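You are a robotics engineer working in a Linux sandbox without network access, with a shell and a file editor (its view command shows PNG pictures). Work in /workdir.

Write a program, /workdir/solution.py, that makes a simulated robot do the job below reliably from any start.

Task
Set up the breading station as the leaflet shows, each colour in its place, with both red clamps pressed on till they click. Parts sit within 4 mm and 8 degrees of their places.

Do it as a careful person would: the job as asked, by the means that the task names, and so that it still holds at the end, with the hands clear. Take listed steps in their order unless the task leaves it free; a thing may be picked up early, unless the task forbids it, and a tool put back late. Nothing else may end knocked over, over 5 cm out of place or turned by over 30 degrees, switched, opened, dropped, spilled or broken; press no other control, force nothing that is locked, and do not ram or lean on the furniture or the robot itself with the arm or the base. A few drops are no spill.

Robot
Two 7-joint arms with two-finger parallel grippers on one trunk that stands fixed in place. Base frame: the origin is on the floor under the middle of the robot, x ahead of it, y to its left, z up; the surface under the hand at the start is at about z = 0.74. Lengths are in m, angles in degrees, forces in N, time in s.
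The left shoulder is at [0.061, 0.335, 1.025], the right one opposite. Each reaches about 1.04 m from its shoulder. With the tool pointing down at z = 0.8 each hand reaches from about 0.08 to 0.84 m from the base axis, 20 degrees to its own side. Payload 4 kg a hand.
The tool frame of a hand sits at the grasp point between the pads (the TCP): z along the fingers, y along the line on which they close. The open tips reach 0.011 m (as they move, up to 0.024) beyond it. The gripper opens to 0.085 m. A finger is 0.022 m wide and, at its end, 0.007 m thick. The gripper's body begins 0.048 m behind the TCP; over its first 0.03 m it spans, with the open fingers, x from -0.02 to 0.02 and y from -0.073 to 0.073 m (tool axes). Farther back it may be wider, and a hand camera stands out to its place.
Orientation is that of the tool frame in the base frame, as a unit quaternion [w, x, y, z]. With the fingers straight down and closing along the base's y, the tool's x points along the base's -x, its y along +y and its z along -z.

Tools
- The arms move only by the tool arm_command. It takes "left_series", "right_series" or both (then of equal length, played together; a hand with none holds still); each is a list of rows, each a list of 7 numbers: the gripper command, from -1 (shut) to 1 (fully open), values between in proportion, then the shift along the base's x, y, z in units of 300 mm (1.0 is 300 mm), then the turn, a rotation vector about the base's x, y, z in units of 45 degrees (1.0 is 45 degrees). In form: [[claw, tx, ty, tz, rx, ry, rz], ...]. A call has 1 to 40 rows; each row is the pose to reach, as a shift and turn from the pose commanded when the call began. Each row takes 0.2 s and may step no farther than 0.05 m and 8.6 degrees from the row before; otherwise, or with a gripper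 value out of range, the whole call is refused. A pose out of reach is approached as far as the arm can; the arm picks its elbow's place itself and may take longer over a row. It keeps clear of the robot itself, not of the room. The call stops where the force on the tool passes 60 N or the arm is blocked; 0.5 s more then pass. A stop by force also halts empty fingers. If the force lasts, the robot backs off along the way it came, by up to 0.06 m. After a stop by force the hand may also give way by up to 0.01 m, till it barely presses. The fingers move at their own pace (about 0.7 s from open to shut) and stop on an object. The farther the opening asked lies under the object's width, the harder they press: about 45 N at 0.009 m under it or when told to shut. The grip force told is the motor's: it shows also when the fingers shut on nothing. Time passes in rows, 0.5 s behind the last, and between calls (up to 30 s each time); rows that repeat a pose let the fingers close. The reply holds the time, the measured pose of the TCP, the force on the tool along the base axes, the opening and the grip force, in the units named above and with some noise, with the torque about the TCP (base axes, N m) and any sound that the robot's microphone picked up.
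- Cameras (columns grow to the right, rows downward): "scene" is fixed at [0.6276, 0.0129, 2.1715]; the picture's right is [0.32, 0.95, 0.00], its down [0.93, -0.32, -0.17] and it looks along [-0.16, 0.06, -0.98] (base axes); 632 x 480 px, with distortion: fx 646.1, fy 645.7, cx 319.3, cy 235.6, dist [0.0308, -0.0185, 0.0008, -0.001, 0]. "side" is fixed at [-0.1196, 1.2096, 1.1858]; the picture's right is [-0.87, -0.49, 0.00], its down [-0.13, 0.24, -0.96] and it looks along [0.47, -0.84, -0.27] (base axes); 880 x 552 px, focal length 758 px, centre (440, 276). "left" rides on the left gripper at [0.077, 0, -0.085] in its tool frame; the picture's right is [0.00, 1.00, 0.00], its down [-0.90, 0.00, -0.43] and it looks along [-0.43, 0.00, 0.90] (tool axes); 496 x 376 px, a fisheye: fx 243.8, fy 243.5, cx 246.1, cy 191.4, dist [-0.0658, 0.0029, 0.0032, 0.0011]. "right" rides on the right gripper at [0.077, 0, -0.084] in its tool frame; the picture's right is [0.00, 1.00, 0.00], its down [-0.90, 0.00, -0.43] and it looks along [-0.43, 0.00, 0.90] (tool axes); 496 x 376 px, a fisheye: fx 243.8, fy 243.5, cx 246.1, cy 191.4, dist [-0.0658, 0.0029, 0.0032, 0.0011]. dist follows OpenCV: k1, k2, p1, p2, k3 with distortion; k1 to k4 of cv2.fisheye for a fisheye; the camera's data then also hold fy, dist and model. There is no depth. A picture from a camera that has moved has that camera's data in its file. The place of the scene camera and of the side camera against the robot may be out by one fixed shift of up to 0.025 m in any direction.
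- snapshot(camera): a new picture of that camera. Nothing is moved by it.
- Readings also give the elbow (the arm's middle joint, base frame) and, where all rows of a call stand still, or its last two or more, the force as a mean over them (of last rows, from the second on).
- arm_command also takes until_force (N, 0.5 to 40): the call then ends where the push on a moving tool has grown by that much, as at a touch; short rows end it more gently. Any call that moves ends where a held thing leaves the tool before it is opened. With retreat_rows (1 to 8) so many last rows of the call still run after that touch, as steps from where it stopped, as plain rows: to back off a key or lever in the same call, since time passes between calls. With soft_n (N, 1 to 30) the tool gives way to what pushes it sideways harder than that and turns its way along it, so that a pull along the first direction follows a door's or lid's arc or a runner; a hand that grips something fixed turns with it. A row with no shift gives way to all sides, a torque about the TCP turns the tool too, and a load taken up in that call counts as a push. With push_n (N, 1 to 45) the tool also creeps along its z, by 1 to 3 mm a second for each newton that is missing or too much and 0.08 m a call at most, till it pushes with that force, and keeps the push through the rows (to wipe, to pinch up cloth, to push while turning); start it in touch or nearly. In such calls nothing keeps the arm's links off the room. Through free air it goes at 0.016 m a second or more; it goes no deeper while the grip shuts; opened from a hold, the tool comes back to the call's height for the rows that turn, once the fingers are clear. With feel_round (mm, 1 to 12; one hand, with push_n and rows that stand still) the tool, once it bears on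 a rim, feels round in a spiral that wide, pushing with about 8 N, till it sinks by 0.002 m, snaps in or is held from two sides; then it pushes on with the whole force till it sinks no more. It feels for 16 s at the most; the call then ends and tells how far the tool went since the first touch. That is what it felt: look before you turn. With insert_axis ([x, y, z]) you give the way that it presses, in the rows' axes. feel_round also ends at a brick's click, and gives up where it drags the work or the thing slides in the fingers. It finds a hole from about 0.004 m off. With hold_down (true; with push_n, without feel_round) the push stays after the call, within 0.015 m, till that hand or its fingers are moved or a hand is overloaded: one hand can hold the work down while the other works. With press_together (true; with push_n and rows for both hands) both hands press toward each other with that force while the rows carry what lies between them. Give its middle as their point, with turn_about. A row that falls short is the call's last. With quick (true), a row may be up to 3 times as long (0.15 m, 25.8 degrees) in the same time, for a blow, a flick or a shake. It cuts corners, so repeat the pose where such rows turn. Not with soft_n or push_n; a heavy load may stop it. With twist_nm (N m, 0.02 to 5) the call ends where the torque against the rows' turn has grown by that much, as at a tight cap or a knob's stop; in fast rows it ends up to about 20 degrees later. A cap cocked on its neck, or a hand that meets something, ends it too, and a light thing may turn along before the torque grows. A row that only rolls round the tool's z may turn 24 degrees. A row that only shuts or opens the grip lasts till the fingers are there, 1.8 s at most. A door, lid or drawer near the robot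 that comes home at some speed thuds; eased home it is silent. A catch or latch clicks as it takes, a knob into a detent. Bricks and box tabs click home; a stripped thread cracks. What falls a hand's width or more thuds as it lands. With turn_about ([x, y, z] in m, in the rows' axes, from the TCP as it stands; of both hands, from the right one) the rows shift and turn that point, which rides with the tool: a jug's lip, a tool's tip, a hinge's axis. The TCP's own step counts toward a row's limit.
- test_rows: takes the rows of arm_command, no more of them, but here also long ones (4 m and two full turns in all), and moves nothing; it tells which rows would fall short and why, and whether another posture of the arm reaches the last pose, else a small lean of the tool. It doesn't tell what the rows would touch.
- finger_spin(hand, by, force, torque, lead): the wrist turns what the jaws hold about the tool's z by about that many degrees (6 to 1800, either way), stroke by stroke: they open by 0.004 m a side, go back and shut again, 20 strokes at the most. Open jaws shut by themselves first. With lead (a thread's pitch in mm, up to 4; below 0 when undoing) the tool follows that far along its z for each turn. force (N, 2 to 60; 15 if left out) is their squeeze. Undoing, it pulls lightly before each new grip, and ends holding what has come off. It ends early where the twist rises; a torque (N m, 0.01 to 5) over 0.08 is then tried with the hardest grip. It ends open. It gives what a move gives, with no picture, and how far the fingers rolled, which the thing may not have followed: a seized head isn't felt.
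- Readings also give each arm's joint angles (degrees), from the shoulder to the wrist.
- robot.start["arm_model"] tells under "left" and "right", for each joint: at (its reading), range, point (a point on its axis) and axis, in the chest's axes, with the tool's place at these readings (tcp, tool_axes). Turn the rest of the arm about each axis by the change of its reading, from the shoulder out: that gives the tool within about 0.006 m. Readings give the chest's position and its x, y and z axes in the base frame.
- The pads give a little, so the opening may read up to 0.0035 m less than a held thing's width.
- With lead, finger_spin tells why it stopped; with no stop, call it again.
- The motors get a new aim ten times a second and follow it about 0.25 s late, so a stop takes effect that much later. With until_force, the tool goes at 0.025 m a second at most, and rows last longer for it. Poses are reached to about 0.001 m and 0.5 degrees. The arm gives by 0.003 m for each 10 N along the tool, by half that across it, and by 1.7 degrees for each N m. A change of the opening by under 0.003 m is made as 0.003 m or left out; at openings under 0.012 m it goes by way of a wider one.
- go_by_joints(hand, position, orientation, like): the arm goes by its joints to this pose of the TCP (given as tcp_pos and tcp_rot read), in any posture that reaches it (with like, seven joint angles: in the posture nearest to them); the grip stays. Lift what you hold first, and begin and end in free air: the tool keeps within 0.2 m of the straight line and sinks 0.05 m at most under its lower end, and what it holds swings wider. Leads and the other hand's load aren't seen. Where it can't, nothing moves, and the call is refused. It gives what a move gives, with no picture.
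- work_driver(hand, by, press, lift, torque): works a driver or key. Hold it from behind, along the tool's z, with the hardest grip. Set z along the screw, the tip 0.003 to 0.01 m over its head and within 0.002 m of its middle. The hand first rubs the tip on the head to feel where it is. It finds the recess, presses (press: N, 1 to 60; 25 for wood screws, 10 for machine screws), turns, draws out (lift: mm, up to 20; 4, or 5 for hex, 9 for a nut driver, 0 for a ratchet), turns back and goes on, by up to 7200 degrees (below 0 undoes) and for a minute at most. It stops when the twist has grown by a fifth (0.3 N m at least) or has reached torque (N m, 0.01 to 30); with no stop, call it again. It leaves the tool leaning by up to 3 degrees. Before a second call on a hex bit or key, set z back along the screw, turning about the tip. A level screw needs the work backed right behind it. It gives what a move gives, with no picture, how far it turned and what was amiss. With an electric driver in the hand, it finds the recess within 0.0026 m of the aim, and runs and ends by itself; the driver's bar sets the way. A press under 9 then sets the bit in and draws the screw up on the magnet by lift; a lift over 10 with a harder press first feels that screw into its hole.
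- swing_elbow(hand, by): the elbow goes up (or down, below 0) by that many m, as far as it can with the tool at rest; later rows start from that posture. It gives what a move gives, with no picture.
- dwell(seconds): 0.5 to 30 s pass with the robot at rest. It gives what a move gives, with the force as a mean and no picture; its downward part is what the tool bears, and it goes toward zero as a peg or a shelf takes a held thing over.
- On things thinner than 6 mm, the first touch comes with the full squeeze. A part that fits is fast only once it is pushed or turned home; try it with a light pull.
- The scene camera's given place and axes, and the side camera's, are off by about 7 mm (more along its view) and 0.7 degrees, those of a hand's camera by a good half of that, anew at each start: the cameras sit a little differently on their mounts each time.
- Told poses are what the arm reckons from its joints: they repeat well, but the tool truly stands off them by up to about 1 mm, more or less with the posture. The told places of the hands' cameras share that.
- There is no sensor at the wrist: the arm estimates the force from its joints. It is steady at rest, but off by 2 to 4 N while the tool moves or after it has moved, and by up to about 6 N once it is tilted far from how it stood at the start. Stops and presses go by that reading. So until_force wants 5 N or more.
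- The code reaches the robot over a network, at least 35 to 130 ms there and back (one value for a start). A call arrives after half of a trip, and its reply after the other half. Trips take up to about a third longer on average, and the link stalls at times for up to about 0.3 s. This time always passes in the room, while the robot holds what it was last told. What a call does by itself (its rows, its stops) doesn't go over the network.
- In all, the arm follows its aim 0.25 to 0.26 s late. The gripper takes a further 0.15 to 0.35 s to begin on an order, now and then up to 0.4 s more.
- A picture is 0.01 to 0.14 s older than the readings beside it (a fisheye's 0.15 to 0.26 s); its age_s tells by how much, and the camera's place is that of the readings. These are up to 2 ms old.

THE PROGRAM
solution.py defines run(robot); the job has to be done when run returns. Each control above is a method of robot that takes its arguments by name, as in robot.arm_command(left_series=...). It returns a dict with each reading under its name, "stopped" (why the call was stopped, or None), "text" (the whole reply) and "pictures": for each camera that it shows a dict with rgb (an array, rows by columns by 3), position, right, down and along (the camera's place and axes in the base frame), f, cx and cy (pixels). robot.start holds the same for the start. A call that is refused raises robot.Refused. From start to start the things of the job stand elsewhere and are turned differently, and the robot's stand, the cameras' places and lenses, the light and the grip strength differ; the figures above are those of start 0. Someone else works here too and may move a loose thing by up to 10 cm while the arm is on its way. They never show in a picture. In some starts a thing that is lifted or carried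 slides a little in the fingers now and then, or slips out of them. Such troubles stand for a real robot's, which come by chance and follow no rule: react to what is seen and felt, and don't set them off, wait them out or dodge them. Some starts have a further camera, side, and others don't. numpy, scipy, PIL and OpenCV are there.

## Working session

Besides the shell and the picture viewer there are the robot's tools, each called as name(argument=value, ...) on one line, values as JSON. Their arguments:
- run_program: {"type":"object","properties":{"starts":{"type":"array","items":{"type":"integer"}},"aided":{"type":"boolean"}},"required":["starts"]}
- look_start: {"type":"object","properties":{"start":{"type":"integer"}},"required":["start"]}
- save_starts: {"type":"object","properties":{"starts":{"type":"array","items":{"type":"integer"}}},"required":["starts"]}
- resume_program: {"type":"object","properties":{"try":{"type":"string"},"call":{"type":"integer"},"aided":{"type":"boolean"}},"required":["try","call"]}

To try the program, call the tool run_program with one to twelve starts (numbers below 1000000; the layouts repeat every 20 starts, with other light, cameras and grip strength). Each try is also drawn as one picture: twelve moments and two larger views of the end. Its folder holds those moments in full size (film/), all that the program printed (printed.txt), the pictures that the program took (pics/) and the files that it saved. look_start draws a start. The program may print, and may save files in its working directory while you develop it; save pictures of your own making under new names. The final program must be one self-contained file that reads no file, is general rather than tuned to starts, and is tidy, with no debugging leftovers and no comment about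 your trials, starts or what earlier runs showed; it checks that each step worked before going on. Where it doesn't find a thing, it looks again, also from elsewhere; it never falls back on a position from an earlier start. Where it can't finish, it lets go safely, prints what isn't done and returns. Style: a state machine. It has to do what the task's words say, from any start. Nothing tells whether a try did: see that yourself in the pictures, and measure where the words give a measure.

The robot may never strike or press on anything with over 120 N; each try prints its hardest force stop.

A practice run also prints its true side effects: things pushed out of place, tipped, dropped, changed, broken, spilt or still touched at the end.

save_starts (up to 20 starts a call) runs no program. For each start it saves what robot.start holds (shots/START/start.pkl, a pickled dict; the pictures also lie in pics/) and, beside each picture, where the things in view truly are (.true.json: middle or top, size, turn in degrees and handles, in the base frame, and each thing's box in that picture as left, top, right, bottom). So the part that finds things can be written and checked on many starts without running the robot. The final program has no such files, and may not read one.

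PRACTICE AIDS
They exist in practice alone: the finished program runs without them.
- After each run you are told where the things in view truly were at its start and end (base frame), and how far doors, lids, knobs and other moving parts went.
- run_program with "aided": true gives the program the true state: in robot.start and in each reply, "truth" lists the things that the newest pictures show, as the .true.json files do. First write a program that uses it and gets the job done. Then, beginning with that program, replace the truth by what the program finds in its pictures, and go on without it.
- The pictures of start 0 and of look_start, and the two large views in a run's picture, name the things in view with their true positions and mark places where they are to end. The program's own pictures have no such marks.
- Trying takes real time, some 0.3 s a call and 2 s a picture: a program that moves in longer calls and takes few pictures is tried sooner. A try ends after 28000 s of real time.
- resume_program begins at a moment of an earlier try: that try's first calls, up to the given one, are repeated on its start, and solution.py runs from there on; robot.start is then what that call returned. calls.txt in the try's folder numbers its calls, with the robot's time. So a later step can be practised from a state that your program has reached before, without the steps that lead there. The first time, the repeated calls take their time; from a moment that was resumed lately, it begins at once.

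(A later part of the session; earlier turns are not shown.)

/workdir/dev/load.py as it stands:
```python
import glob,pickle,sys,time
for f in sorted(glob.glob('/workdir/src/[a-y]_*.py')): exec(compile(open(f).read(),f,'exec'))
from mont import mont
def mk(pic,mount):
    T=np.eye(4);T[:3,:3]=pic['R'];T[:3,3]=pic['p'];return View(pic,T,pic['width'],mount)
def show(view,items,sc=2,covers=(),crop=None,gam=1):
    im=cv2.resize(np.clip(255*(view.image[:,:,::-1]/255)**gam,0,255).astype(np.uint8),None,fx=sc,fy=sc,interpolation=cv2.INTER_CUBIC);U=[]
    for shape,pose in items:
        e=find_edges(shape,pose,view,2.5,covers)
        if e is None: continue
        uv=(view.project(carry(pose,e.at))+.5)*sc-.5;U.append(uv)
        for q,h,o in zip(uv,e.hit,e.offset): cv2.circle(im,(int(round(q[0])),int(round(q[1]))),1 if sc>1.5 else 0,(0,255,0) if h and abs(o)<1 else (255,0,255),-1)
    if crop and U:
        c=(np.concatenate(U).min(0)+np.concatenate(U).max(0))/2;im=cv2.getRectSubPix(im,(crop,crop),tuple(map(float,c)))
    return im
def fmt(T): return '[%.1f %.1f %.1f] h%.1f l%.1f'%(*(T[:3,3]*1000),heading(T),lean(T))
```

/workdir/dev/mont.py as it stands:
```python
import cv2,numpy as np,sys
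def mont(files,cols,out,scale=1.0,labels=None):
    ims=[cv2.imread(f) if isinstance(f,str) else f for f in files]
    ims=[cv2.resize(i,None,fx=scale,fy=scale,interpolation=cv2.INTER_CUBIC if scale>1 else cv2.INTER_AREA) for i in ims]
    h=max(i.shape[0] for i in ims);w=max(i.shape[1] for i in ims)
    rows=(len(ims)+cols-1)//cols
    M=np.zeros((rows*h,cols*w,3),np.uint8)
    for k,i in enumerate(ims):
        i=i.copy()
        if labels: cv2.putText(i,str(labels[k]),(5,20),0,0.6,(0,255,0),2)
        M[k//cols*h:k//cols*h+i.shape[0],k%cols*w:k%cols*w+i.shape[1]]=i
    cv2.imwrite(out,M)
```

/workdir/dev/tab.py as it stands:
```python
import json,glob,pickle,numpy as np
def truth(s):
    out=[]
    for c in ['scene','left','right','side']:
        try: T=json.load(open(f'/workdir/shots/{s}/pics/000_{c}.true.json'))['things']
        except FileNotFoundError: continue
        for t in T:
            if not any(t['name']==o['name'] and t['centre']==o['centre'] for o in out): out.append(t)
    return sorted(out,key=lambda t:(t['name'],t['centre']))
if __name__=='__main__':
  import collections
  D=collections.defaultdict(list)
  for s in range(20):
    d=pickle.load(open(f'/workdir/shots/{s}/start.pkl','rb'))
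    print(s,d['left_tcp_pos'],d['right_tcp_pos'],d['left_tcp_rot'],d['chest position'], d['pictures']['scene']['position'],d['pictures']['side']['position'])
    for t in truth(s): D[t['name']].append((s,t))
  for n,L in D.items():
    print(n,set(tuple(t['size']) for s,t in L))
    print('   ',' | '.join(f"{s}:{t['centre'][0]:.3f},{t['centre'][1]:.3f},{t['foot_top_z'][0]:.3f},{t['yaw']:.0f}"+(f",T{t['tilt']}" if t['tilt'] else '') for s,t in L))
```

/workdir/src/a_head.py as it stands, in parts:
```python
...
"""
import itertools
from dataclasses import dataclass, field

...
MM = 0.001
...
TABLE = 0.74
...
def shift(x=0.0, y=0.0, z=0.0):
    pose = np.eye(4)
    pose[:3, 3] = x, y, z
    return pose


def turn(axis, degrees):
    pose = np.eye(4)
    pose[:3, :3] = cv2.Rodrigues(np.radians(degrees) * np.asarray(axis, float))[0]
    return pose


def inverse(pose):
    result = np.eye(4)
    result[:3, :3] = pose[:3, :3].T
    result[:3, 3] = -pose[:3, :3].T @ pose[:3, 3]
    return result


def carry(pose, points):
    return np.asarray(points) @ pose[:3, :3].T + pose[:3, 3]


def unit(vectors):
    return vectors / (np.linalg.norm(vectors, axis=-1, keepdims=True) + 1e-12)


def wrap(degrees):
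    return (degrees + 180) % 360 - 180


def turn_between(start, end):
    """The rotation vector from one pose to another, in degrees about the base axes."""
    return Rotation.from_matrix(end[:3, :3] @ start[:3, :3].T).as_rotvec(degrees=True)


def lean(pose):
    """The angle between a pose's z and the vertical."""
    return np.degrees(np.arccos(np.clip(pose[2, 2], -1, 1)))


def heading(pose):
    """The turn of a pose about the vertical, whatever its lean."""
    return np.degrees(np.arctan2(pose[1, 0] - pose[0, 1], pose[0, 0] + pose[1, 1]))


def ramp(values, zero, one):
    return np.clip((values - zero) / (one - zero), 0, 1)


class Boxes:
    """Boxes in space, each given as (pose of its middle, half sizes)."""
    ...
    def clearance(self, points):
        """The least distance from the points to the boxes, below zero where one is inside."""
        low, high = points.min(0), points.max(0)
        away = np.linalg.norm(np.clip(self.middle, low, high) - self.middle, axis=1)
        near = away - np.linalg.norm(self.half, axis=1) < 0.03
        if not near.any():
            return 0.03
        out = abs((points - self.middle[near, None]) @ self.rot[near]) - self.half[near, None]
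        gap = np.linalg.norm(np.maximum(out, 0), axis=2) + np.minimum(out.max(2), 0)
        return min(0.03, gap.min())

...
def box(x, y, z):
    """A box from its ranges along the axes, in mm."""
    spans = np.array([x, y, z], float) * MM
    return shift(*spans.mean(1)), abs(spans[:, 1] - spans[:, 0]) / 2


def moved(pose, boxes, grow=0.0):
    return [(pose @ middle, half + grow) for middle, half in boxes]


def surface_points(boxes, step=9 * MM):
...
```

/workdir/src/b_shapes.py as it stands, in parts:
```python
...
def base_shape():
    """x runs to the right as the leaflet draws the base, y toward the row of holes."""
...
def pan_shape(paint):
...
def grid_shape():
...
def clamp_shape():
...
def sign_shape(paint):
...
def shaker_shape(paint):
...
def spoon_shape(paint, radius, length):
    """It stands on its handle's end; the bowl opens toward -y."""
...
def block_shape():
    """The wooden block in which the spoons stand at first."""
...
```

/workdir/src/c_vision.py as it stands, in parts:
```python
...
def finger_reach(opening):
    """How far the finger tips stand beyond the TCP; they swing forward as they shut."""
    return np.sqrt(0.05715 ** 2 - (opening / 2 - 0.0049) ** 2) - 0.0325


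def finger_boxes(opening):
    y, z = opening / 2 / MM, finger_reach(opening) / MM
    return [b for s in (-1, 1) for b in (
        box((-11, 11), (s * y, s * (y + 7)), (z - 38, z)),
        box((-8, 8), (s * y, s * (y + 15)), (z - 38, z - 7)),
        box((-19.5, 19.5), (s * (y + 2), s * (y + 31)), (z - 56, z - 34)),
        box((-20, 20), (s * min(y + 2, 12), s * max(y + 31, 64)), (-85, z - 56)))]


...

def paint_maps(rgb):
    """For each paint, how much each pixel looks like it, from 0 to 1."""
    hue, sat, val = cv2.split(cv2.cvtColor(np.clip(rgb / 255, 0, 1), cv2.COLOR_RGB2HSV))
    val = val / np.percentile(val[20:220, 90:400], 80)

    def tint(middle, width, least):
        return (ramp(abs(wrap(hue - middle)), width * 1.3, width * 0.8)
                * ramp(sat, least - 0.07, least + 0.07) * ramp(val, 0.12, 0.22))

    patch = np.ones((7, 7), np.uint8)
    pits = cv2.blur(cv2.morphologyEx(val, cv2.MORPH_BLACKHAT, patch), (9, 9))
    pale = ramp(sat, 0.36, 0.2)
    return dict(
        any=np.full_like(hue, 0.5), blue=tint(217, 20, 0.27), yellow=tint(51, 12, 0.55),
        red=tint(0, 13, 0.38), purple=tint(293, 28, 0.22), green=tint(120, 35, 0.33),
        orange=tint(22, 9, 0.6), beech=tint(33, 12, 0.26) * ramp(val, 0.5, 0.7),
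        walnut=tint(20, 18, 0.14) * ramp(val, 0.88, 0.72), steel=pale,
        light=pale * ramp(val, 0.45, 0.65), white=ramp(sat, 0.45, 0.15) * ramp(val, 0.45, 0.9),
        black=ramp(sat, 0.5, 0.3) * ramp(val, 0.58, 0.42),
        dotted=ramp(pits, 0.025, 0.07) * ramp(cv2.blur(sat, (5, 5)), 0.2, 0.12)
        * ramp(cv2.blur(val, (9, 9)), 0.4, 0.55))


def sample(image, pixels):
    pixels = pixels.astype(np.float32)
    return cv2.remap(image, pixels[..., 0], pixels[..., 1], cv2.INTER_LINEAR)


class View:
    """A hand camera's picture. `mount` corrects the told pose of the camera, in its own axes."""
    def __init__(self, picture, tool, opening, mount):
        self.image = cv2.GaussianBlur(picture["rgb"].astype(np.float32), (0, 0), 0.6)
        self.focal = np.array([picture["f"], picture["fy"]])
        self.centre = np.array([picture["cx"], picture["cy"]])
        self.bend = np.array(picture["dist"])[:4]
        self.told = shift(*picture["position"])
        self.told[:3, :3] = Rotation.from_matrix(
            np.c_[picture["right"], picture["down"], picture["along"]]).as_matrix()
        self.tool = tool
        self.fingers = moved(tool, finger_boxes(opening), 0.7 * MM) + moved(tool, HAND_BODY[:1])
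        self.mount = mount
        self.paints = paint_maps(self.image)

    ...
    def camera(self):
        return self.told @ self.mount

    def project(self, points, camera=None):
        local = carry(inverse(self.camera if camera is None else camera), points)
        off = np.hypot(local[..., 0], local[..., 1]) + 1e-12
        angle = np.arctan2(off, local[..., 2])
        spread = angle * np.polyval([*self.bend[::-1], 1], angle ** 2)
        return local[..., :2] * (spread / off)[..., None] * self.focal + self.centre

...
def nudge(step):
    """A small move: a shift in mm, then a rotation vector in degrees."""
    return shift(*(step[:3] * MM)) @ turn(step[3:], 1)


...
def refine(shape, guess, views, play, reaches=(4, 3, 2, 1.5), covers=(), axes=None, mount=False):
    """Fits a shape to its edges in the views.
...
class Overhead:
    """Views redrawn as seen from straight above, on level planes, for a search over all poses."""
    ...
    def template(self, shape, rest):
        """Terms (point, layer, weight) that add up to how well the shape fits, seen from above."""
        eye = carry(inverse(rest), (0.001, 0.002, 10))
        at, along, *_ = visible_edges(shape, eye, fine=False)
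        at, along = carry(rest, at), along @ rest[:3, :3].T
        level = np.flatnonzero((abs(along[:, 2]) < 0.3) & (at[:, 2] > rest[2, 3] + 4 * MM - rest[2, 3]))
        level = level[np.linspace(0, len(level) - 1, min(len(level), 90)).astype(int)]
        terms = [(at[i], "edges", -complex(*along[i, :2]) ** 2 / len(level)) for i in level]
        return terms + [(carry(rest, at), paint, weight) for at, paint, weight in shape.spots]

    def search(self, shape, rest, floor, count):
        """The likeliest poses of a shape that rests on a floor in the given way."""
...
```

```bash
cd /workdir; cat > src/d_hand.py <<'E'
# ---------------------------------------------------------------------------------------- hands

DOWN = turn(Y, 180)
CAMERA = shift(0.077, 0, -0.085) @ turn(Y, -25.5)
FULL_OPENING = 0.085


def route(poses, pace=30 * MM):
    """The poses after the first, with steps put in between that are short enough for one row."""
    rows = []
    for start, end in zip(poses, poses[1:]):
        way, spin = end[:3, 3] - start[:3, 3], turn_between(start, end)
        count = int(np.ceil(max(np.linalg.norm(way) / pace, np.linalg.norm(spin) / 7.5, 1e-6)))
        for share in np.arange(1, count + 1) / count:
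            rows.append(turn(spin, share) @ start)
            rows[-1][:3, 3] = start[:3, 3] + share * way
    return rows


def raised(pose, height):
    return shift(z=max(0.0, height - pose[2, 3])) @ pose


class Hand:
    """One arm with its gripper and camera."""

    UPPER_ARM, FOREARM, WRIST = 0.42, 0.314, 0.31
    NEAREST, FARTHEST = 0.27, 0.715       # the wrist's working range, from the shoulder

    def __init__(self, robot, name):
        self.robot, self.name = robot, name
        self.side = 1 if name == "left" else -1
        joints = robot.start["arm_model"][name]
        self.shoulder = np.add(robot.start["chest position"], joints["point"][1])
        self.mount = np.eye(4)
        self.calibrated = False
        self.asked = FULL_OPENING
        self.read(robot.start)

    def read(self, reply):
        w, *xyz = reply[f"{self.name}_tcp_rot"]
        self.pose = shift(*reply[f"{self.name}_tcp_pos"])
        self.pose[:3, :3] = Rotation.from_quat([*xyz, w]).as_matrix()
        self.opening = float(np.clip(reply[f"{self.name}_gripper_width"], 0, FULL_OPENING))
        self.elbow = np.array(reply[f"{self.name}_elbow"])
        self.reply = reply

    def look(self):
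        reply = self.robot.snapshot(camera=self.name)
        return View(reply["pictures"][self.name], self.pose, self.opening, self.mount)

    def follow(self, poses, settle=2, **options):
        """Goes through the poses, one to a row, and tells whether nothing stopped it."""
        poses = list(poses) + [poses[-1]] * settle
        while poses:
            rows = []
            for pose in poses[:40]:
                spin = turn_between(self.pose, pose)
                if np.linalg.norm(spin) > 165:
                    break
                way = pose[:3, 3] - self.pose[:3, 3]
                rows.append([float(value) for value in
                             (2 * self.asked / FULL_OPENING - 1, *way / 0.3, *spin / 45)])
            self.read(self.robot.arm_command(**{f"{self.name}_series": rows}, **options))
            if self.reply["stopped"] or gap(self.pose, poses[len(rows) - 1])[0] > 0.01:
                return False
            poses = poses[len(rows):]
        return True

    def move(self, *poses, pace=30 * MM, **options):
        return self.follow(route([self.pose, *poses], pace), **options)

    def grip(self, opening):
        self.asked = min(opening, FULL_OPENING)
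        self.follow([self.pose], settle=5)

    def wrist(self, pose):
        """The wrist's place for a pose of the tool, from the shoulder."""
        return pose[:3, 3] - self.WRIST * pose[:3, 2] - self.shoulder

    def wrist_angles(self, pose, elbow=None):
        """The wrist's bend and roll for a pose of the tool; by default with the elbow up."""
        wrist = self.wrist(pose)
        if elbow is None:
            span, ahead = np.linalg.norm(wrist), unit(wrist)
            along = min(self.UPPER_ARM, (self.UPPER_ARM ** 2 - self.FOREARM ** 2 + span ** 2) / (2 * span))
            elbow = along * ahead + np.sqrt(self.UPPER_ARM ** 2 - along ** 2) * unit(Z - ahead[2] * ahead)
        x, y, z = unit(wrist - elbow) @ pose[:3, :3]
        return np.degrees(np.arccos(z)), np.degrees(np.arctan2(-y, x))

    def strain(self, pose):
        """How near a pose comes to the arm's limits: 0 is at ease, infinite is beyond them."""
        span = np.linalg.norm(self.wrist(pose))
        bend, roll = self.wrist_angles(pose)
        if not (self.NEAREST < span < self.FARTHEST and 12 < bend < 108 and abs(roll) < 168):
            return np.inf
        return float(2 * ramp(span, 0.65, self.FARTHEST) ** 2 + ramp(span, 0.33, self.NEAREST)
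                     + ramp(abs(roll), 140, 168) + 2 * ramp(bend, 35, 12) + ramp(bend, 95, 108))

    def within_reach(self, pose, margin=0.0):
        """The pose, moved level toward the shoulder or away from it as far as need be."""
        wrist = self.wrist(pose)
        span = np.clip(np.linalg.norm(wrist), self.NEAREST + margin, self.FARTHEST - margin)
        level = np.sqrt(max(span ** 2 - wrist[2] ** 2, 0.0))
        return shift(*(level * unit(wrist[:2]) - wrist[:2])) @ pose

    def bearing(self, point):
        return np.degrees(np.arctan2(*(point - self.shoulder)[1::-1]))

    def swing(self, target):
        """Poses from here to a target, turning the way round that the wrist's roll allows."""
        start = self.pose
        actual = self.wrist_angles(start, self.elbow - self.shoulder)[1]
        roll = actual + wrap(self.wrist_angles(start)[1] - actual)
        expected = (roll - self.wrist_angles(target)[1]
                    + self.bearing(target[:3, 3]) - self.bearing(start[:3, 3]))
        yaw = expected + wrap(heading(target @ DOWN) - heading(start @ DOWN) - expected)
        tip = turn_between(start, turn(Z, -yaw) @ target)
        way = target[:3, 3] - start[:3, 3]
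        count = int(max(np.linalg.norm(way) / 0.028, np.hypot(yaw, np.linalg.norm(tip)) / 7)) + 1
        poses = []
        for share in np.arange(count + 1) / count:
            poses.append(turn(Z, share * yaw) @ turn(tip, share) @ start)
            poses[-1][:3, 3] = start[:3, 3] + share * way
        return poses

    def viewpoint(self, point, roll, pitch, distance):
        """A pose of the tool from which the camera looks at a point."""
        pose = shift(*point) @ turn(Z, self.bearing(point) + 180 - roll) @ turn(Y, pitch) @ DOWN
        return self.within_reach(pose @ turn(Y, -25.5) @ shift(z=-distance) @ inverse(CAMERA), 0.03)
E
python - <<'E'
import re
s=open('/workdir/src/a_head.py').read()
s=s.replace('''def lean(pose):''','''def gap(one, other):
    """The distance and the angle between two poses."""
    return np.linalg.norm(one[:3, 3] - other[:3, 3]), np.linalg.norm(turn_between(one, other))


def lean(pose):''')
s=s.replace('''        gap = np.linalg.norm(np.maximum(out, 0), axis=2) + np.minimum(out.max(2), 0)
        return min(0.03, gap.min())''','''        distance = np.linalg.norm(np.maximum(out, 0), axis=2) + np.minimum(out.max(2), 0)
        return min(0.03, distance.min())''')
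open('/workdir/src/a_head.py','w').write(s)
s=open('/workdir/src/c_vision.py').read()
s=s.replace("(at[:, 2] > rest[2, 3] + 4 * MM - rest[2, 3])","(at[:, 2] > 4 * MM)")
open('/workdir/src/c_vision.py','w').write(s)
E
cd dev; python - <<'E'
from load import *
class R: pass
for s in (0,2,5,19):
    r=R();r.start=pickle.load(open(f'/workdir/shots/{s}/start.pkl','rb'))
    for n in('left','right'):
        h=Hand(r,n);print(s,n,h.shoulder,r.start[n+'_joint angles'],np.round(h.wrist_angles(h.pose,h.elbow-h.shoulder),1),np.round(h.wrist_angles(h.pose),1))
p=h.viewpoint(np.array([.45,-.1,.77]),90,25,.25);print(fmt(p),p@CAMERA,h.wrist_angles(p))
E
```

```text
0 left [0.0605 0.3354 1.0248] [6.6, 19.4, -29.8, 82.9, 9.6, 80.3, 143.3] [ 80.5 142.2] [ 79.9 151.6]
0 right [ 0.0563 -0.3339  1.0248] [-42.6, 35.4, -83.7, 88.3, 35.2, 87.7, 138.7] [  88.4 -137.8] [  77.3 -173.5]
2 left [0.0617 0.3351 1.025 ] [20.0, 26.5, -22.1, 80.4, 10.0, 75.0, 137.4] [ 75.3 136.1] [ 74.6 145.2]
2 right [ 0.06   -0.3353  1.025 ] [0.7, 32.9, 45.5, 76.7, -23.3, 79.8, -135.8] [ 79.4 136.8] [ 75.9 155.3]
5 left [0.0637 0.3336 1.0249] [45.9, 24.4, -2.9, 83.4, 1.2, 72.2, 131.0] [ 72.4 129.7] [ 72.5 131.2]
5 right [ 0.0618 -0.3351  1.0249] [21.7, 19.6, 58.6, 88.4, -16.9, 81.4, -142.1] [ 81.3 143.3] [ 78.8 160.8]
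19 left [0.0642 0.3334 1.0249] [50.7, 21.8, 7.9, 89.9, -3.2, 68.5, 137.9] [ 68.5 136.5] [ 68.6 134. ]
19 right [ 0.0582 -0.3351  1.0249] [-19.1, 23.7, 26.5, 77.5, -10.6, 81.2, -134.9] [ 81.  136.2] [ 80.4 144.9]
[433.7 -72.8 910.4] h121.0 l155.0 [[ 0.51450835 -0.85747361 -0.00449005  0.45112251]
 [-0.85744096 -0.51452794  0.00748277 -0.10187069]
 [-0.00872654  0.         -0.99996192  1.01999048]
 [ 0.          0.          0.          1.        ]] (np.float64(65.32533887070655), np.float64(122.94982278363132))
```

```bash
cd /workdir/dev; cat > t2.py <<'E'
from load import *
S=pickle.load(open('../runs/004_start0/shots.pkl','rb'))
base=base_shape()
G=shift(.451,.102,.74)@turn(Z,-90)
def cal(ids,zp=2):
    M=np.eye(4);vs=[mk(S[i],M) for i in ids]
    f=refine(base,G,vs,(20,20,zp,.1,.1,5),reaches=(8,6,4,3,2,1.5,1.5,1.5),mount=True)
    print(ids,fmt(f.pose),'%.2f'%f.support,(M[:3,3]*1000).round(2),Rotation.from_matrix(M[:3,:3]).as_rotvec().round(5)*1000)
    # tcp in camera
    T=inverse(inverse(S[ids[0]]and np.eye(4)))
    out=[]
    for i in list(range(2,21)):
        g=refine(base,f.pose,[mk(S[i],M)],(3,3,.2,.05,.05,1),reaches=(3,2,1.5));out.append((g.pose[:2,3]-f.pose[:2,3])*1000)
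    print('   per view sd',np.std(out,0).round(2),'max',abs(np.array(out)).max(0).round(2))
    cam=inverse(vs[0].tool)@vs[0].told
    print('   tcp err',((carry(cam@M@inverse(cam),[0,0,.04])-[0,0,.04])*1000).round(2))
cal(list(range(2,21)))
cal([2,5,8,11]);cal([3,13,7,12,10,16]);cal([14,4,6,12,9,11,17]);cal([3,13,9,11,15,20]);cal([3,13,9,11,15,20],20);cal([14,6,8,11,18])
E
python t2.py
```

```text
[2, 3, 4, 5, 6, 7, 8, 9, 10, 11, 12, 13, 14, 15, 16, 17, 18, 19, 20] [449.3 104.0 740.0] h-91.3 l0.1 0.93 [3.32 0.31 1.11] [ 3.42 -6.82  3.72]
   per view sd [0.22 0.16] max [0.4  0.36]
   tcp err [-0.33  2.27  1.12]
[2, 5, 8, 11] [449.2 103.9 739.5] h-90.9 l0.0 0.94 [2.32 0.36 1.45] [ 4.06 -2.98 -1.72]
   per view sd [0.38 0.29] max [0.88 0.82]
   tcp err [-0.44  1.91  1.47]
[3, 13, 7, 12, 10, 16] [449.4 104.0 740.3] h-91.1 l0.1 0.93 [3.5  0.43 0.82] [ 3.79 -6.73  1.44]
   per view sd [0.29 0.21] max [0.59 0.63]
   tcp err [-0.26  2.49  0.84]
[14, 4, 6, 12, 9, 11, 17] [449.3 104.0 740.4] h-91.4 l0.1 0.94 [2.93 0.26 0.54] [ 2.75 -5.78  6.55]
   per view sd [0.28 0.19] max [0.71 0.39]
   tcp err [-0.12  1.99  0.58]
[3, 13, 9, 11, 15, 20] [449.4 104.0 740.0] h-91.3 l0.1 0.95 [3.5  0.73 1.14] [ 4.95 -7.55  3.71]
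   per view sd [0.26 0.18] max [0.46 0.42]
   tcp err [-0.52  2.33  1.09]
[3, 13, 9, 11, 15, 20] [449.4 104.0 740.0] h-91.3 l0.1 0.95 [3.5  0.73 1.14] [ 4.95 -7.55  3.71]
   per view sd [0.26 0.18] max [0.46 0.42]
   tcp err [-0.52  2.33  1.09]
[14, 6, 8, 11, 18] [449.2 103.9 740.0] h-91.3 l0.1 0.95 [2.89 0.61 1.01] [ 4.48 -5.49  4.78]
   per view sd [0.26 0.17] max [0.75 0.3 ]
   tcp err [-0.42  2.02  0.99]
```

```bash
cd /workdir; cat > src/e_parts.py <<'E'
# ---------------------------------------------------------------- the parts, in the leaflet's order

@dataclass
class Grasp:
    pose: np.ndarray    # the tool in the part's frame
    width: float        # what the fingers span
    opening: float      # how far they open to reach it and to let it go
    cost: float


@dataclass(eq=False)
class Part:
    name: str
    step: int
    shape: Shape
    grasps: list
    seat: np.ndarray            # its place in the base's frame
    mouth: float                # how far above that place it enters its opening
    snaps: bool = False         # it has to be pressed till it clicks
    pose: np.ndarray = None     # where it was last seen
    found: bool = False         # nothing tells against that pose
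    placed: bool = False
    setbacks: int = 0


def spot(x, y, z):
    return shift(x * MM, y * MM, z * MM)


def pinches(frame, closings, tilts, width, beyond, play=18, cost=0.0):
    """Grasps at a frame, with sizes in mm. The fingers close along its y, turned by each of the
    closings; the tool tilts about that line, and the tips reach beyond the frame's origin."""
    back = shift(z=beyond * MM - finger_reach(width * MM))
    return [Grasp(frame @ turn(Z, closing) @ turn(Y, tilt) @ DOWN @ back, width * MM,
                  min((width + play) * MM, FULL_OPENING), cost + (tilt / 30) ** 2)
            for closing, tilt in itertools.product(closings, tilts)]


def clears_bowl(grasp, shape):
    """Whether the fingers pass a spoon's bowl on their way to the handle."""
    bowl = [turn(Z, round_) @ turn(Y, up) @ (shape.radius, 0, 0, 1)
            for round_, up in itertools.product(range(0, 181, 15), range(-90, 91, 15))]
    bowl = np.array(bowl)[:, :3] + Z * shape.bowl
    fingers = finger_boxes(grasp.width) + finger_boxes(grasp.opening)
    return Boxes(moved(grasp.pose, fingers)).clearance(bowl) > 2.5 * MM


def station_parts():
    tilts, all_round = range(-40, 41, 10), range(0, 360, 15)
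    pan_grasps = [grasp for side, wall in ((0, 60.7), (90, 48.2), (180, 60.7), (270, 48.2))
                  for grasp in pinches(turn(Z, side) @ spot(0, wall, 33) @ turn(X, -5), (0, 180),
                                       tilts, 2.6, 8)]
    grid_grasps = pinches(spot(0, 0, 33), all_round, tilts, 14, 10)
    clamp_grasps = (pinches(spot(0, 0, 12), (90, 270), tilts, 40, 6, play=14)
                    + pinches(spot(0, 0, 12), (0, 180), tilts, 26, 6, play=14, cost=0.2))
    sign_grasps = pinches(spot(0, 0, 71), (0, 180), range(-50, 51, 10), 5, 10)
    shaker_grasps = pinches(spot(0, 0, 77), all_round, tilts, 36.6, 10, play=14)

    parts = []
    for x, paint in zip(BAYS, ("white", "blue", "yellow")):
        parts += [
            Part(f"{paint} pan", 2, pan_shape(paint), pan_grasps, spot(x, BAY_Y, FLOOR), 10 * MM),
            Part(f"grid for the {paint} pan", 3, GRID, grid_grasps, spot(x, BAY_Y, FLOOR + 2.6), 38 * MM),
            Part(f"{paint} sign", 5, sign_shape(paint), sign_grasps, spot(x, SLOT_Y, FLOOR), 20 * MM)]
    for x, side in zip(POSTS, ("left", "right")):
        parts.append(Part(f"{side} clamp", 4, CLAMP, clamp_grasps, spot(x, BAY_Y, SHOULDER), 13 * MM,
                          snaps=True))
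    for x, paint in zip(SHAKER_HOLES, ("blue", "black", "purple")):
        parts.append(Part(f"{paint} shaker", 6, shaker_shape(paint), shaker_grasps,
                          spot(x, HOLE_Y, FLOOR), 24 * MM))
    for x, (paint, *size) in zip(SPOON_HOLES, (("green", 13.5, 114), ("orange", 19.5, 126.5))):
        shape = spoon_shape(paint, *size)
        grasps = [grasp for height in (54, 60, 66) for grasp in
                  pinches(spot(0, 0, height), all_round, (-55, -45, -35, 35, 45, 55), 12, 9, play=14)
                  if clears_bowl(grasp, shape)]
        parts.append(Part(f"{paint} spoon", 7, shape, grasps, spot(x, HOLE_Y, FLOOR), 24 * MM))
    return sorted(parts, key=lambda part: part.step)


BASE, GRID, CLAMP, BLOCK = base_shape(), grid_shape(), clamp_shape(), block_shape()
E
cat > src/f_bench.py <<'E'
# ------------------------------------------------------------------------- what is known of the bench

TRAY = TABLE + 4 * MM
HOVER = 0.07            # how far back from a grasp the hand stops to look
GOOD_FIT = 0.5


@functools.lru_cache
def hand_points(opening):
    return np.concatenate([surface_points(finger_boxes(opening)), surface_points(HAND_BODY, 0.014)])


@dataclass
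class Plan:
    hand: Hand
    grasp: Grasp
    goal: np.ndarray    # where the part is to go, in the base's frame
    cost: float


class Bench:
    def __init__(self):
        self.base = None
        self.parts = station_parts()
        self.racks = []

    def part_solids(self, without=None):
        return [solid for part in self.parts if part is not without and part.pose is not None
                for solid in moved(part.pose, part.shape.solids)]

    def solids(self, without=None):
        return moved(self.base, BASE.solids) + self.racks + self.part_solids(without)

    def obstacles(self, without=None):
        """All that is known, with the table and the room behind the base where the leaflet leans."""
        table = moved(shift(z=TRAY), [box((150, 1200), (-1200, 1200), (-50, 0))])
        if self.base is None:
            return Boxes(table + moved(shift(z=TRAY), [box((150, 1200), (-1200, 1200), (0, 130))]))
        behind = shift(self.base[0, 3] + 0.2, self.base[1, 3], TABLE) @ turn(Y, 20)
        return Boxes(self.solids(without) + table + moved(behind, [box((0, 200), (-220, 220), (0, 320))]))

    def find_base(self, views, middle, calibrate):
        guesses = Overhead(views, middle, 0.36).search(BASE, np.eye(4), TABLE, 3)
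        fits = [refine(BASE, pose, views, (20, 20, 2, 0.1, 0.1, 5), (8, 6, 4, 3), self.part_solids())
                for _, pose in guesses]
        fit = max(fits, key=lambda fit: fit.merit)
        if calibrate and fit.merit > 0.3:
            fit = refine(BASE, fit.pose, views, (10, 10, 2, 0.1, 0.1, 3), (6, 4, 3, 2, 1.5, 1.5, 1.5),
                         self.part_solids(), mount=True)
        return fit

    def move_base(self, pose):
        for part in self.parts:
            if part.placed:
                part.pose = pose @ inverse(self.base) @ part.pose
        self.base = pose

    def track_base(self, view):
        fit = refine(BASE, self.base, [view], (4, 4, 0.2, 0.05, 0.05, 1), (5, 3, 2, 1.5),
                     self.part_solids())
        if fit.support > 0.6 and fit.count > 40:
            self.move_base(fit.pose)
        return fit

    def track(self, part, views, play=(6, 6, 1.5, 2, 2, 8)):
        return refine(part.shape, part.pose, views, play, (6, 4, 3, 2, 1.5), self.solids(part))

    def identify(self, views, middle, radius):
        """Looks in the views for all parts whose place is not known."""
        overhead = Overhead(views, middle, radius)
        for part in self.parts:
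            if part.found:
                continue
            others = [other.pose[:3, 3] for other in self.parts if other.found]
            fits = [refine(part.shape, pose, views, (10, 10, 3, 3, 3, 20), covers=self.solids(part))
                    for _, pose in overhead.search(part.shape, np.eye(4), TRAY, 6)]
            fits = [fit for fit in fits
                    if all(np.linalg.norm(fit.pose[:3, 3] - at) > 0.02 for at in others)]
            best = max(fits, key=lambda fit: fit.merit, default=None)
            if best and best.merit > GOOD_FIT:
                part.pose, part.found = best.pose, True
                if part.step in (5, 7):
                    self.racks += moved(part.pose, [box((-44, 44), (-14, 14), (0, 19))]) if part.step == 5 else moved(part.pose, [box((-14, 14), (-14, 14), (0, 19))])

    def plan(self, part, goals, hands):
        """The easiest way for either hand to take a part to one of the goals, if there is any."""
        options = []
        for hand, grasp in itertools.product(hands, part.grasps):
            take = part.pose @ grasp.pose
            cost = grasp.cost + max(hand.strain(take), hand.strain(shift(z=0.07) @ take))
            if cost == np.inf or lean(take @ DOWN) > 60:
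                continue
            for goal in goals:
                put = self.base @ goal @ grasp.pose
                strain = max(hand.strain(put), hand.strain(shift(z=0.07) @ put))
                roll = abs(hand.wrist_angles(put)[1] - hand.wrist_angles(take)[1])
                options.append(Plan(hand, grasp, goal, cost + strain + roll / 400))
        obstacles, best = self.obstacles(part), None
        for option in sorted(options, key=lambda option: option.cost):
            if option.cost >= (best.cost if best else np.inf):
                break
            room = min(self.room(obstacles, pose @ option.grasp.pose, option.grasp)
                       for pose in (part.pose, self.base @ option.goal))
            option.cost += 2 * ramp(room, 8 * MM, 1 * MM) ** 2 if room > 1 * MM else np.inf
            if option.cost < (best.cost if best else np.inf):
                best = option
        return best

    @staticmethod
    def room(obstacles, tool, grasp):
        """The least clearance of a hand that comes to a pose along its axis and leaves it upward."""
        open_, shut = hand_points(grasp.opening), hand_points(grasp.width)
        stations = [(tool @ shift(z=-back), open_) for back in (0, 0.02, 0.04, HOVER)]
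        stations += [(shift(z=up) @ tool, shut) for up in (0, 0.025, 0.05)]
        stations += [(shift(z=0.03) @ tool @ shift(z=-HOVER), open_)]
        least = np.inf
        for pose, points in stations:
            least = min(least, obstacles.clearance(carry(pose, points)))
            if least < 1 * MM:
                break
        return least
E
sed -i 's/^import itertools/import functools\nimport itertools/; s/from dataclasses import dataclass, field/from dataclasses import dataclass\nfrom enum import Enum, auto/' src/a_head.py
cd dev; cat > t3.py <<'E'
from load import *
from tab import truth
class R: pass
def bench_from_truth(s):
    B=Bench();T=truth(s)
    def pose(t,off=0):
        p=shift(t['centre'][0],t['centre'][1],t['foot_top_z'][0])@turn(Z,t['yaw']);return p@shift(y=-off)
    B.base=pose([t for t in T if 'base' in t['name']][0])
    used=[]
    for p in B.parts:
        key={2:'pan',3:'grid',4:'clamp',5:'sign',6:'shaker',7:'spoon'}[p.step]
        c=[t for t in T if key in t['name'] and (p.step in(3,4) or p.name.split()[0] in t['name']) and t not in used]
        if not c:
            c=[dict(used[-1],centre=[B.parts[3].pose[0,3]-.03,[t for t in T if 'flour' in t['name']][0]['centre'][1],0],yaw=-90)]
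        t=c[0];used.append(t);p.pose=pose(t,{'green spoon':.00375,'orange spoon':.007}.get(p.name,0));p.found=True
        if t['tilt']>80: p.pose=shift(y=.054)@B.parts[-2].pose
    return B
if __name__=='__main__':
  for s in map(int,sys.argv[1:]):
    r=R();r.start=pickle.load(open(f'/workdir/shots/{s}/start.pkl','rb'))
    H=[Hand(r,n) for n in('left','right')];B=bench_from_truth(s);out=[]
    for p in B.parts:
        t=time.time()
        sp=p.shape.spin or 360
        pl=B.plan(p,[p.seat@turn(Z,a) for a in range(0,360,sp)],H)
        out.append('%s:%s'%(p.name.split()[-1][:2],'NONE' if pl is None else '%s%.1f/%d'%(pl.hand.name[0],pl.cost,round(lean(pl.grasp.pose@DOWN)))))
        if p.step==7 and pl: out[-1]+='(%d,%.0f,%.1fs)'%(heading(pl.grasp.pose@DOWN),np.degrees(np.arctan2(-pl.grasp.pose[1,2],-pl.grasp.pose[0,2])),time.time()-t)
        p.pose=B.base@p.seat;p.placed=True
    print(s,' '.join(out))
E
time python t3.py $(seq 0 19)
```

```text
0 pa:l0.7/5 pa:l0.9/5 pa:l0.1/5 pa:l0.2/10 pa:r0.1/0 pa:r0.2/0 cl:l0.4/0 cl:l0.5/0 si:r0.6/20 si:r0.1/0 si:NONE sh:l0.4/10 sh:l0.1/0 sh:l0.1/0 sp:r4.8/55(-149,30,0.4s) sp:r3.4/55(-165,15,0.2s)
1 pa:l0.7/5 pa:l1.1/5 pa:l0.1/5 pa:l0.2/10 pa:r0.2/0 pa:r0.2/0 cl:l2.8/20 cl:l1.3/10 si:r0.4/10 si:r0.1/0 si:NONE sh:l0.1/10 sh:l0.1/0 sh:l0.3/0 sp:r5.5/55(-149,30,0.4s) sp:r3.4/55(-165,15,0.1s)
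2 pa:l0.7/5 pa:l0.5/5 pa:l0.2/11 pa:r0.3/10 pa:r0.1/0 pa:r0.2/0 cl:NONE cl:r2.0/0 si:r0.3/10 si:r0.1/0 si:NONE sh:l0.1/10 sh:l0.1/0 sh:l0.1/0 sp:r6.1/55(-149,30,0.3s) sp:r3.4/55(-165,15,0.1s)
3 pa:l0.7/5 pa:l0.7/5 pa:l0.3/11 pa:l0.1/0 pa:r0.2/0 pa:r0.1/0 cl:l2.3/20 cl:l1.0/10 si:r1.4/30 si:r0.5/10 si:NONE sh:l0.5/10 sh:l0.2/0 sh:l0.1/0 sp:r6.2/55(-149,30,0.4s) sp:r3.4/55(-165,15,0.2s)
4 pa:l1.1/5 pa:l1.6/11 pa:l0.1/5 pa:l0.3/10 pa:r0.2/10 pa:r0.2/10 cl:NONE cl:l2.5/20 si:r0.2/0 si:r0.1/0 si:NONE sh:r0.2/10 sh:l0.1/0 sh:l0.2/10 sp:r5.0/55(-149,30,0.3s) sp:r3.4/55(-165,15,0.1s)
5 pa:l1.5/5 pa:l0.9/11 pa:l0.1/5 pa:l0.2/10 pa:r0.2/10 pa:r0.3/10 cl:l3.9/20 cl:l2.0/20 si:r0.1/0 si:r0.1/0 si:NONE sh:r0.4/10 sh:l0.3/0 sh:l0.4/10 sp:r4.0/55(-135,45,0.1s) sp:r4.1/55(-120,60,0.1s)
6 pa:l0.9/5 pa:l1.3/11 pa:l0.5/21 pa:r0.3/10 pa:r0.2/10 pa:r0.2/10 cl:NONE cl:r2.1/20 si:r0.1/0 si:r0.1/0 si:NONE sh:l0.1/10 sh:l0.0/0 sh:l0.2/0 sp:r5.7/55(-149,30,0.3s) sp:r3.4/55(-165,15,0.0s)
7 pa:l0.7/5 pa:l0.6/5 pa:l0.2/11 pa:l0.3/10 pa:r0.2/0 pa:r0.2/0 cl:l2.2/20 cl:l2.0/20 si:r1.1/30 si:r0.2/10 si:NONE sh:l0.2/10 sh:l0.1/0 sh:l0.3/0 sp:NONE sp:r3.4/55(-165,15,0.1s)
8 pa:l0.6/11 pa:l0.4/5 pa:l0.4/5 pa:l0.2/10 pa:r0.1/0 pa:r0.2/0 cl:NONE cl:l2.0/20 si:r1.2/30 si:r0.3/10 si:NONE sh:l0.2/0 sh:l0.1/0 sh:l0.5/10 sp:r6.9/55(-149,30,0.4s) sp:r3.4/55(-165,15,0.1s)
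9 pa:l0.7/5 pa:l0.8/5 pa:l0.4/5 pa:l0.2/10 pa:r0.2/0 pa:r0.2/0 cl:l6.3/30 cl:r1.4/10 si:r1.4/30 si:r0.5/10 si:NONE sh:l0.1/0 sh:l0.1/10 sh:l0.5/10 sp:NONE sp:r3.8/55(-165,15,0.2s)
10 pa:l0.7/5 pa:l0.9/5 pa:l0.1/5 pa:l0.1/0 pa:r0.2/0 pa:r0.2/0 cl:l2.0/10 cl:l1.0/10 si:r1.1/30 si:r0.2/10 si:NONE sh:l0.1/10 sh:l0.0/0 sh:l0.2/0 sp:r4.9/55(-149,30,0.4s) sp:r3.4/55(-165,15,0.1s)
11 pa:l0.7/5 pa:l1.1/5 pa:l0.1/5 pa:l0.1/0 pa:r0.2/10 pa:r0.2/0 cl:l4.3/30 cl:l1.6/10 si:r0.6/20 si:r0.1/0 si:NONE sh:l0.1/10 sh:l0.1/0 sh:l0.1/0 sp:r5.0/55(-149,30,0.3s) sp:r3.4/55(-165,15,0.2s)
12 pa:l0.7/5 pa:l0.6/5 pa:l0.4/11 pa:l0.1/0 pa:r0.2/0 pa:r0.2/0 cl:l2.7/20 cl:l1.0/10 si:r1.2/30 si:r0.3/10 si:NONE sh:l0.2/10 sh:l0.1/0 sh:l0.1/0 sp:r6.6/55(-149,30,0.4s) sp:r3.4/55(-165,15,0.2s)
13 pa:l0.7/5 pa:l1.0/5 pa:l0.0/5 pa:l0.2/10 pa:r0.3/10 pa:r0.2/0 cl:l1.0/10 cl:l0.2/0 si:l0.7/20 si:r0.2/10 si:NONE sh:l0.4/10 sh:l0.1/0 sh:l0.2/10 sp:r5.3/55(-149,30,0.4s) sp:r3.4/55(-165,15,0.2s)
14 pa:l0.3/5 pa:l0.5/11 pa:l0.3/11 pa:r0.3/10 pa:r0.2/0 pa:r0.2/0 cl:r3.5/10 cl:r0.8/10 si:r0.9/20 si:r0.9/10 si:NONE sh:l0.5/10 sh:l0.5/10 sh:r0.5/20 sp:NONE sp:r4.7/55(180,-0,0.2s)
15 pa:l0.8/5 pa:l1.4/11 pa:l0.1/5 pa:l0.2/10 pa:r0.2/10 pa:r0.2/0 cl:NONE cl:l1.1/10 si:r0.3/10 si:r0.1/0 si:NONE sh:r0.8/20 sh:l0.3/0 sh:l0.2/10 sp:r4.8/55(-149,30,0.3s) sp:r3.4/55(-165,15,0.2s)
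16 pa:l0.7/5 pa:r1.0/21 pa:l0.2/11 pa:r0.2/10 pa:r0.2/10 pa:r0.2/0 cl:NONE cl:l2.3/20 si:r0.3/10 si:r0.1/0 si:NONE sh:l0.3/10 sh:l0.2/0 sh:l0.1/0 sp:r5.3/55(-149,30,0.3s) sp:r3.4/55(-165,15,0.1s)
17 pa:l0.7/5 pa:l0.7/5 pa:l0.4/5 pa:l0.1/0 pa:r0.3/10 pa:r0.3/10 cl:l2.0/10 cl:l0.9/10 si:r2.3/40 si:r1.1/20 si:NONE sh:l0.0/0 sh:l0.1/0 sh:l0.2/0 sp:NONE sp:r3.4/55(-165,15,0.2s)
18 pa:l0.7/11 pa:l0.5/11 pa:l0.4/5 pa:l0.1/0 pa:r0.0/0 pa:r0.2/0 cl:l3.6/20 cl:r0.8/10 si:r1.9/30 si:r0.9/20 si:NONE sh:l0.1/0 sh:l0.4/0 sh:l0.1/0 sp:NONE sp:r3.4/55(-165,15,0.2s)
19 pa:l1.1/5 pa:l1.7/11 pa:l0.4/11 pa:l0.3/10 pa:r0.2/10 pa:r0.2/10 cl:l2.3/10 cl:r2.4/20 si:r0.1/0 si:r0.1/0 si:NONE sh:l0.1/10 sh:l0.1/0 sh:l0.1/0 sp:r5.4/55(-149,30,0.3s) sp:r3.4/55(-165,15,0.1s)
real	2m16.146s
user	2m15.318s
sys	0m0.536s
```

```bash
cd /workdir; python - <<'E'
s=open('src/c_vision.py').read()
a=s.index('def finger_boxes');b=s.index('def paint_maps')
s=s[:a]+'''def link(start, end, radius, half_width):
    """A box round a link of a finger, whose ends are given as (y, z) in mm."""
    y, z = np.subtract(end, start)
    middle = shift(0, *np.add(start, end) / 2 * MM) @ turn(X, np.degrees(np.arctan2(z, y)))
    return middle, np.array([half_width, np.hypot(y, z) / 2 + radius * 0.6, radius]) * MM


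def finger_boxes(opening):
    y, z = opening / 2 / MM, finger_reach(opening) / MM
    crank = np.arctan2(z + 33, y - 5.7) - np.radians(56.6)
    elbow = (30.6 + 31.7 * np.cos(crank), -83.5 + 31.7 * np.sin(crank))
    finger = [box((-11, 11), (y, y + 7), (z - 38, z)),
              link((y + 5, z - 8), (y + 25, z - 49), 5, 9),
              link((y + 7.5, z - 44.5), (y + 25.5, z - 51), 6, 13.5),
              link((y + 7.5, z - 44.5), (13.2, -77.5), 6, 19.5),
              link((y + 25.5, z - 51), elbow, 6, 13.5),
              link(elbow, (30.6, -83.5), 7, 13.5)]
    return finger + moved(turn(Z, 180), finger)


HAND_BODY = [box((-40, 40), (-40, 40), (-240, -84)), box((-30, 30), (-36, 36), (-84, -64)),
             box((-56, -20), (-18, 18), (-110, -67)), box((60, 100), (-17, 17), (-108, -68)),
             box((30, 92), (-46, 46), (-160, -130))]


'''+s[b:]
s=s.replace("moved(tool, HAND_BODY[:1])","moved(tool, HAND_BODY[:2])")
open('src/c_vision.py','w').write(s)
E
cd dev; cat > t4.py <<'E'
from load import *
S=pickle.load(open('../runs/004_start0/shots.pkl','rb'))
M=nudge(np.array([-1.16,.42,1.37,*np.degrees([.0041,-.0003,-.002])]))
ims=[]
for i in (47,52,53,55):
    v=mk(S[i],M);im=cv2.resize(np.clip(255*(v.image[:,:,::-1]/255)**.5,0,255).astype(np.uint8),None,fx=2,fy=2,interpolation=cv2.INTER_CUBIC)
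    for k,(P,h) in enumerate(moved(v.tool,finger_boxes(S[i]['width'])+HAND_BODY[:2])):
        if k<6 : continue
        for ax in range(3):
            for a,b in itertools.product((-1,1),(-1,1)):
                p=np.zeros((12,3));p[:,ax]=np.linspace(-1,1,12);p[:,(ax+1)%3]=a;p[:,(ax+2)%3]=b
                cv2.polylines(im,[((v.project(carry(P,p*h))+.5)*2-.5).round().astype(np.int32)],False,[(0,255,0),(0,0,255),(255,0,0),(0,255,255),(255,0,255),(255,255,0)][k%6],1)
    ims.append(im[380:])
mont(ims,2,'../view/a.png')
E
python t4.py
```

```text
(no output)
```

View /workdir/view/a.png

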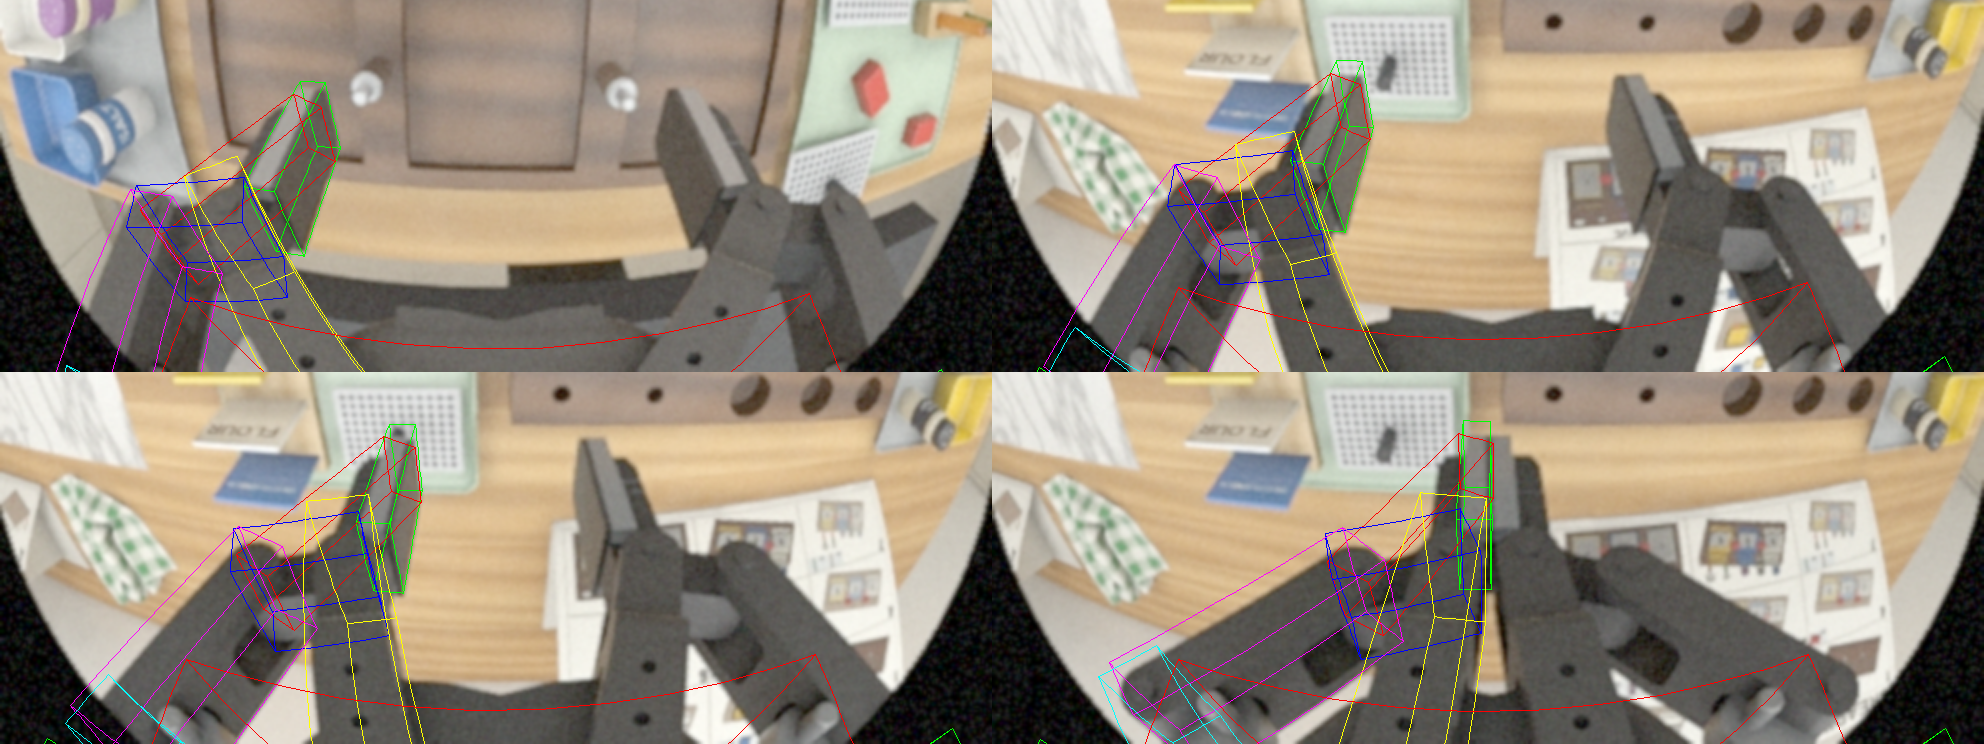

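```bash
cd /workdir/dev; cat > t5.py <<'E'
from load import *
S=pickle.load(open('../runs/004_start0/shots.pkl','rb'))
MM_={'right':nudge(np.array([-1.16,.42,1.37,*np.degrees([.0041,-.0003,-.002])])),'left':nudge(np.array([3.32,.31,1.11,*np.degrees([.0034,-.0068,.0037])]))}
ims=[]
for i in (9,47,52,53):
  for sg in (-1,1):
    v=mk(S[i],MM_[S[i]['hand']]);w=S[i]['width'];r=finger_reach(w)
    xs=np.arange(25,-25,-.1)*MM;zs=r+np.arange(12,-50,-.1)*MM
    P=np.stack(np.meshgrid(xs,[sg*w/2],zs,indexing='ij'),-1)[:,0].transpose(1,0,2)
    im=sample(v.image,v.project(carry(v.tool,P)));im=np.clip(255*(im[:,:,::-1]/255)**.5*1.3,0,255).astype(np.uint8).copy()
    cv2.rectangle(im,(140,120),(360,500),(0,255,0),1);cv2.putText(im,'%s %.1f'%(S[i]['hand'],w*1000),(5,20),0,.6,(0,0,255));ims.append(im)
mont(ims,4,'../view/a.png',.8)
E
python t5.py
```

```text
(no output)
```

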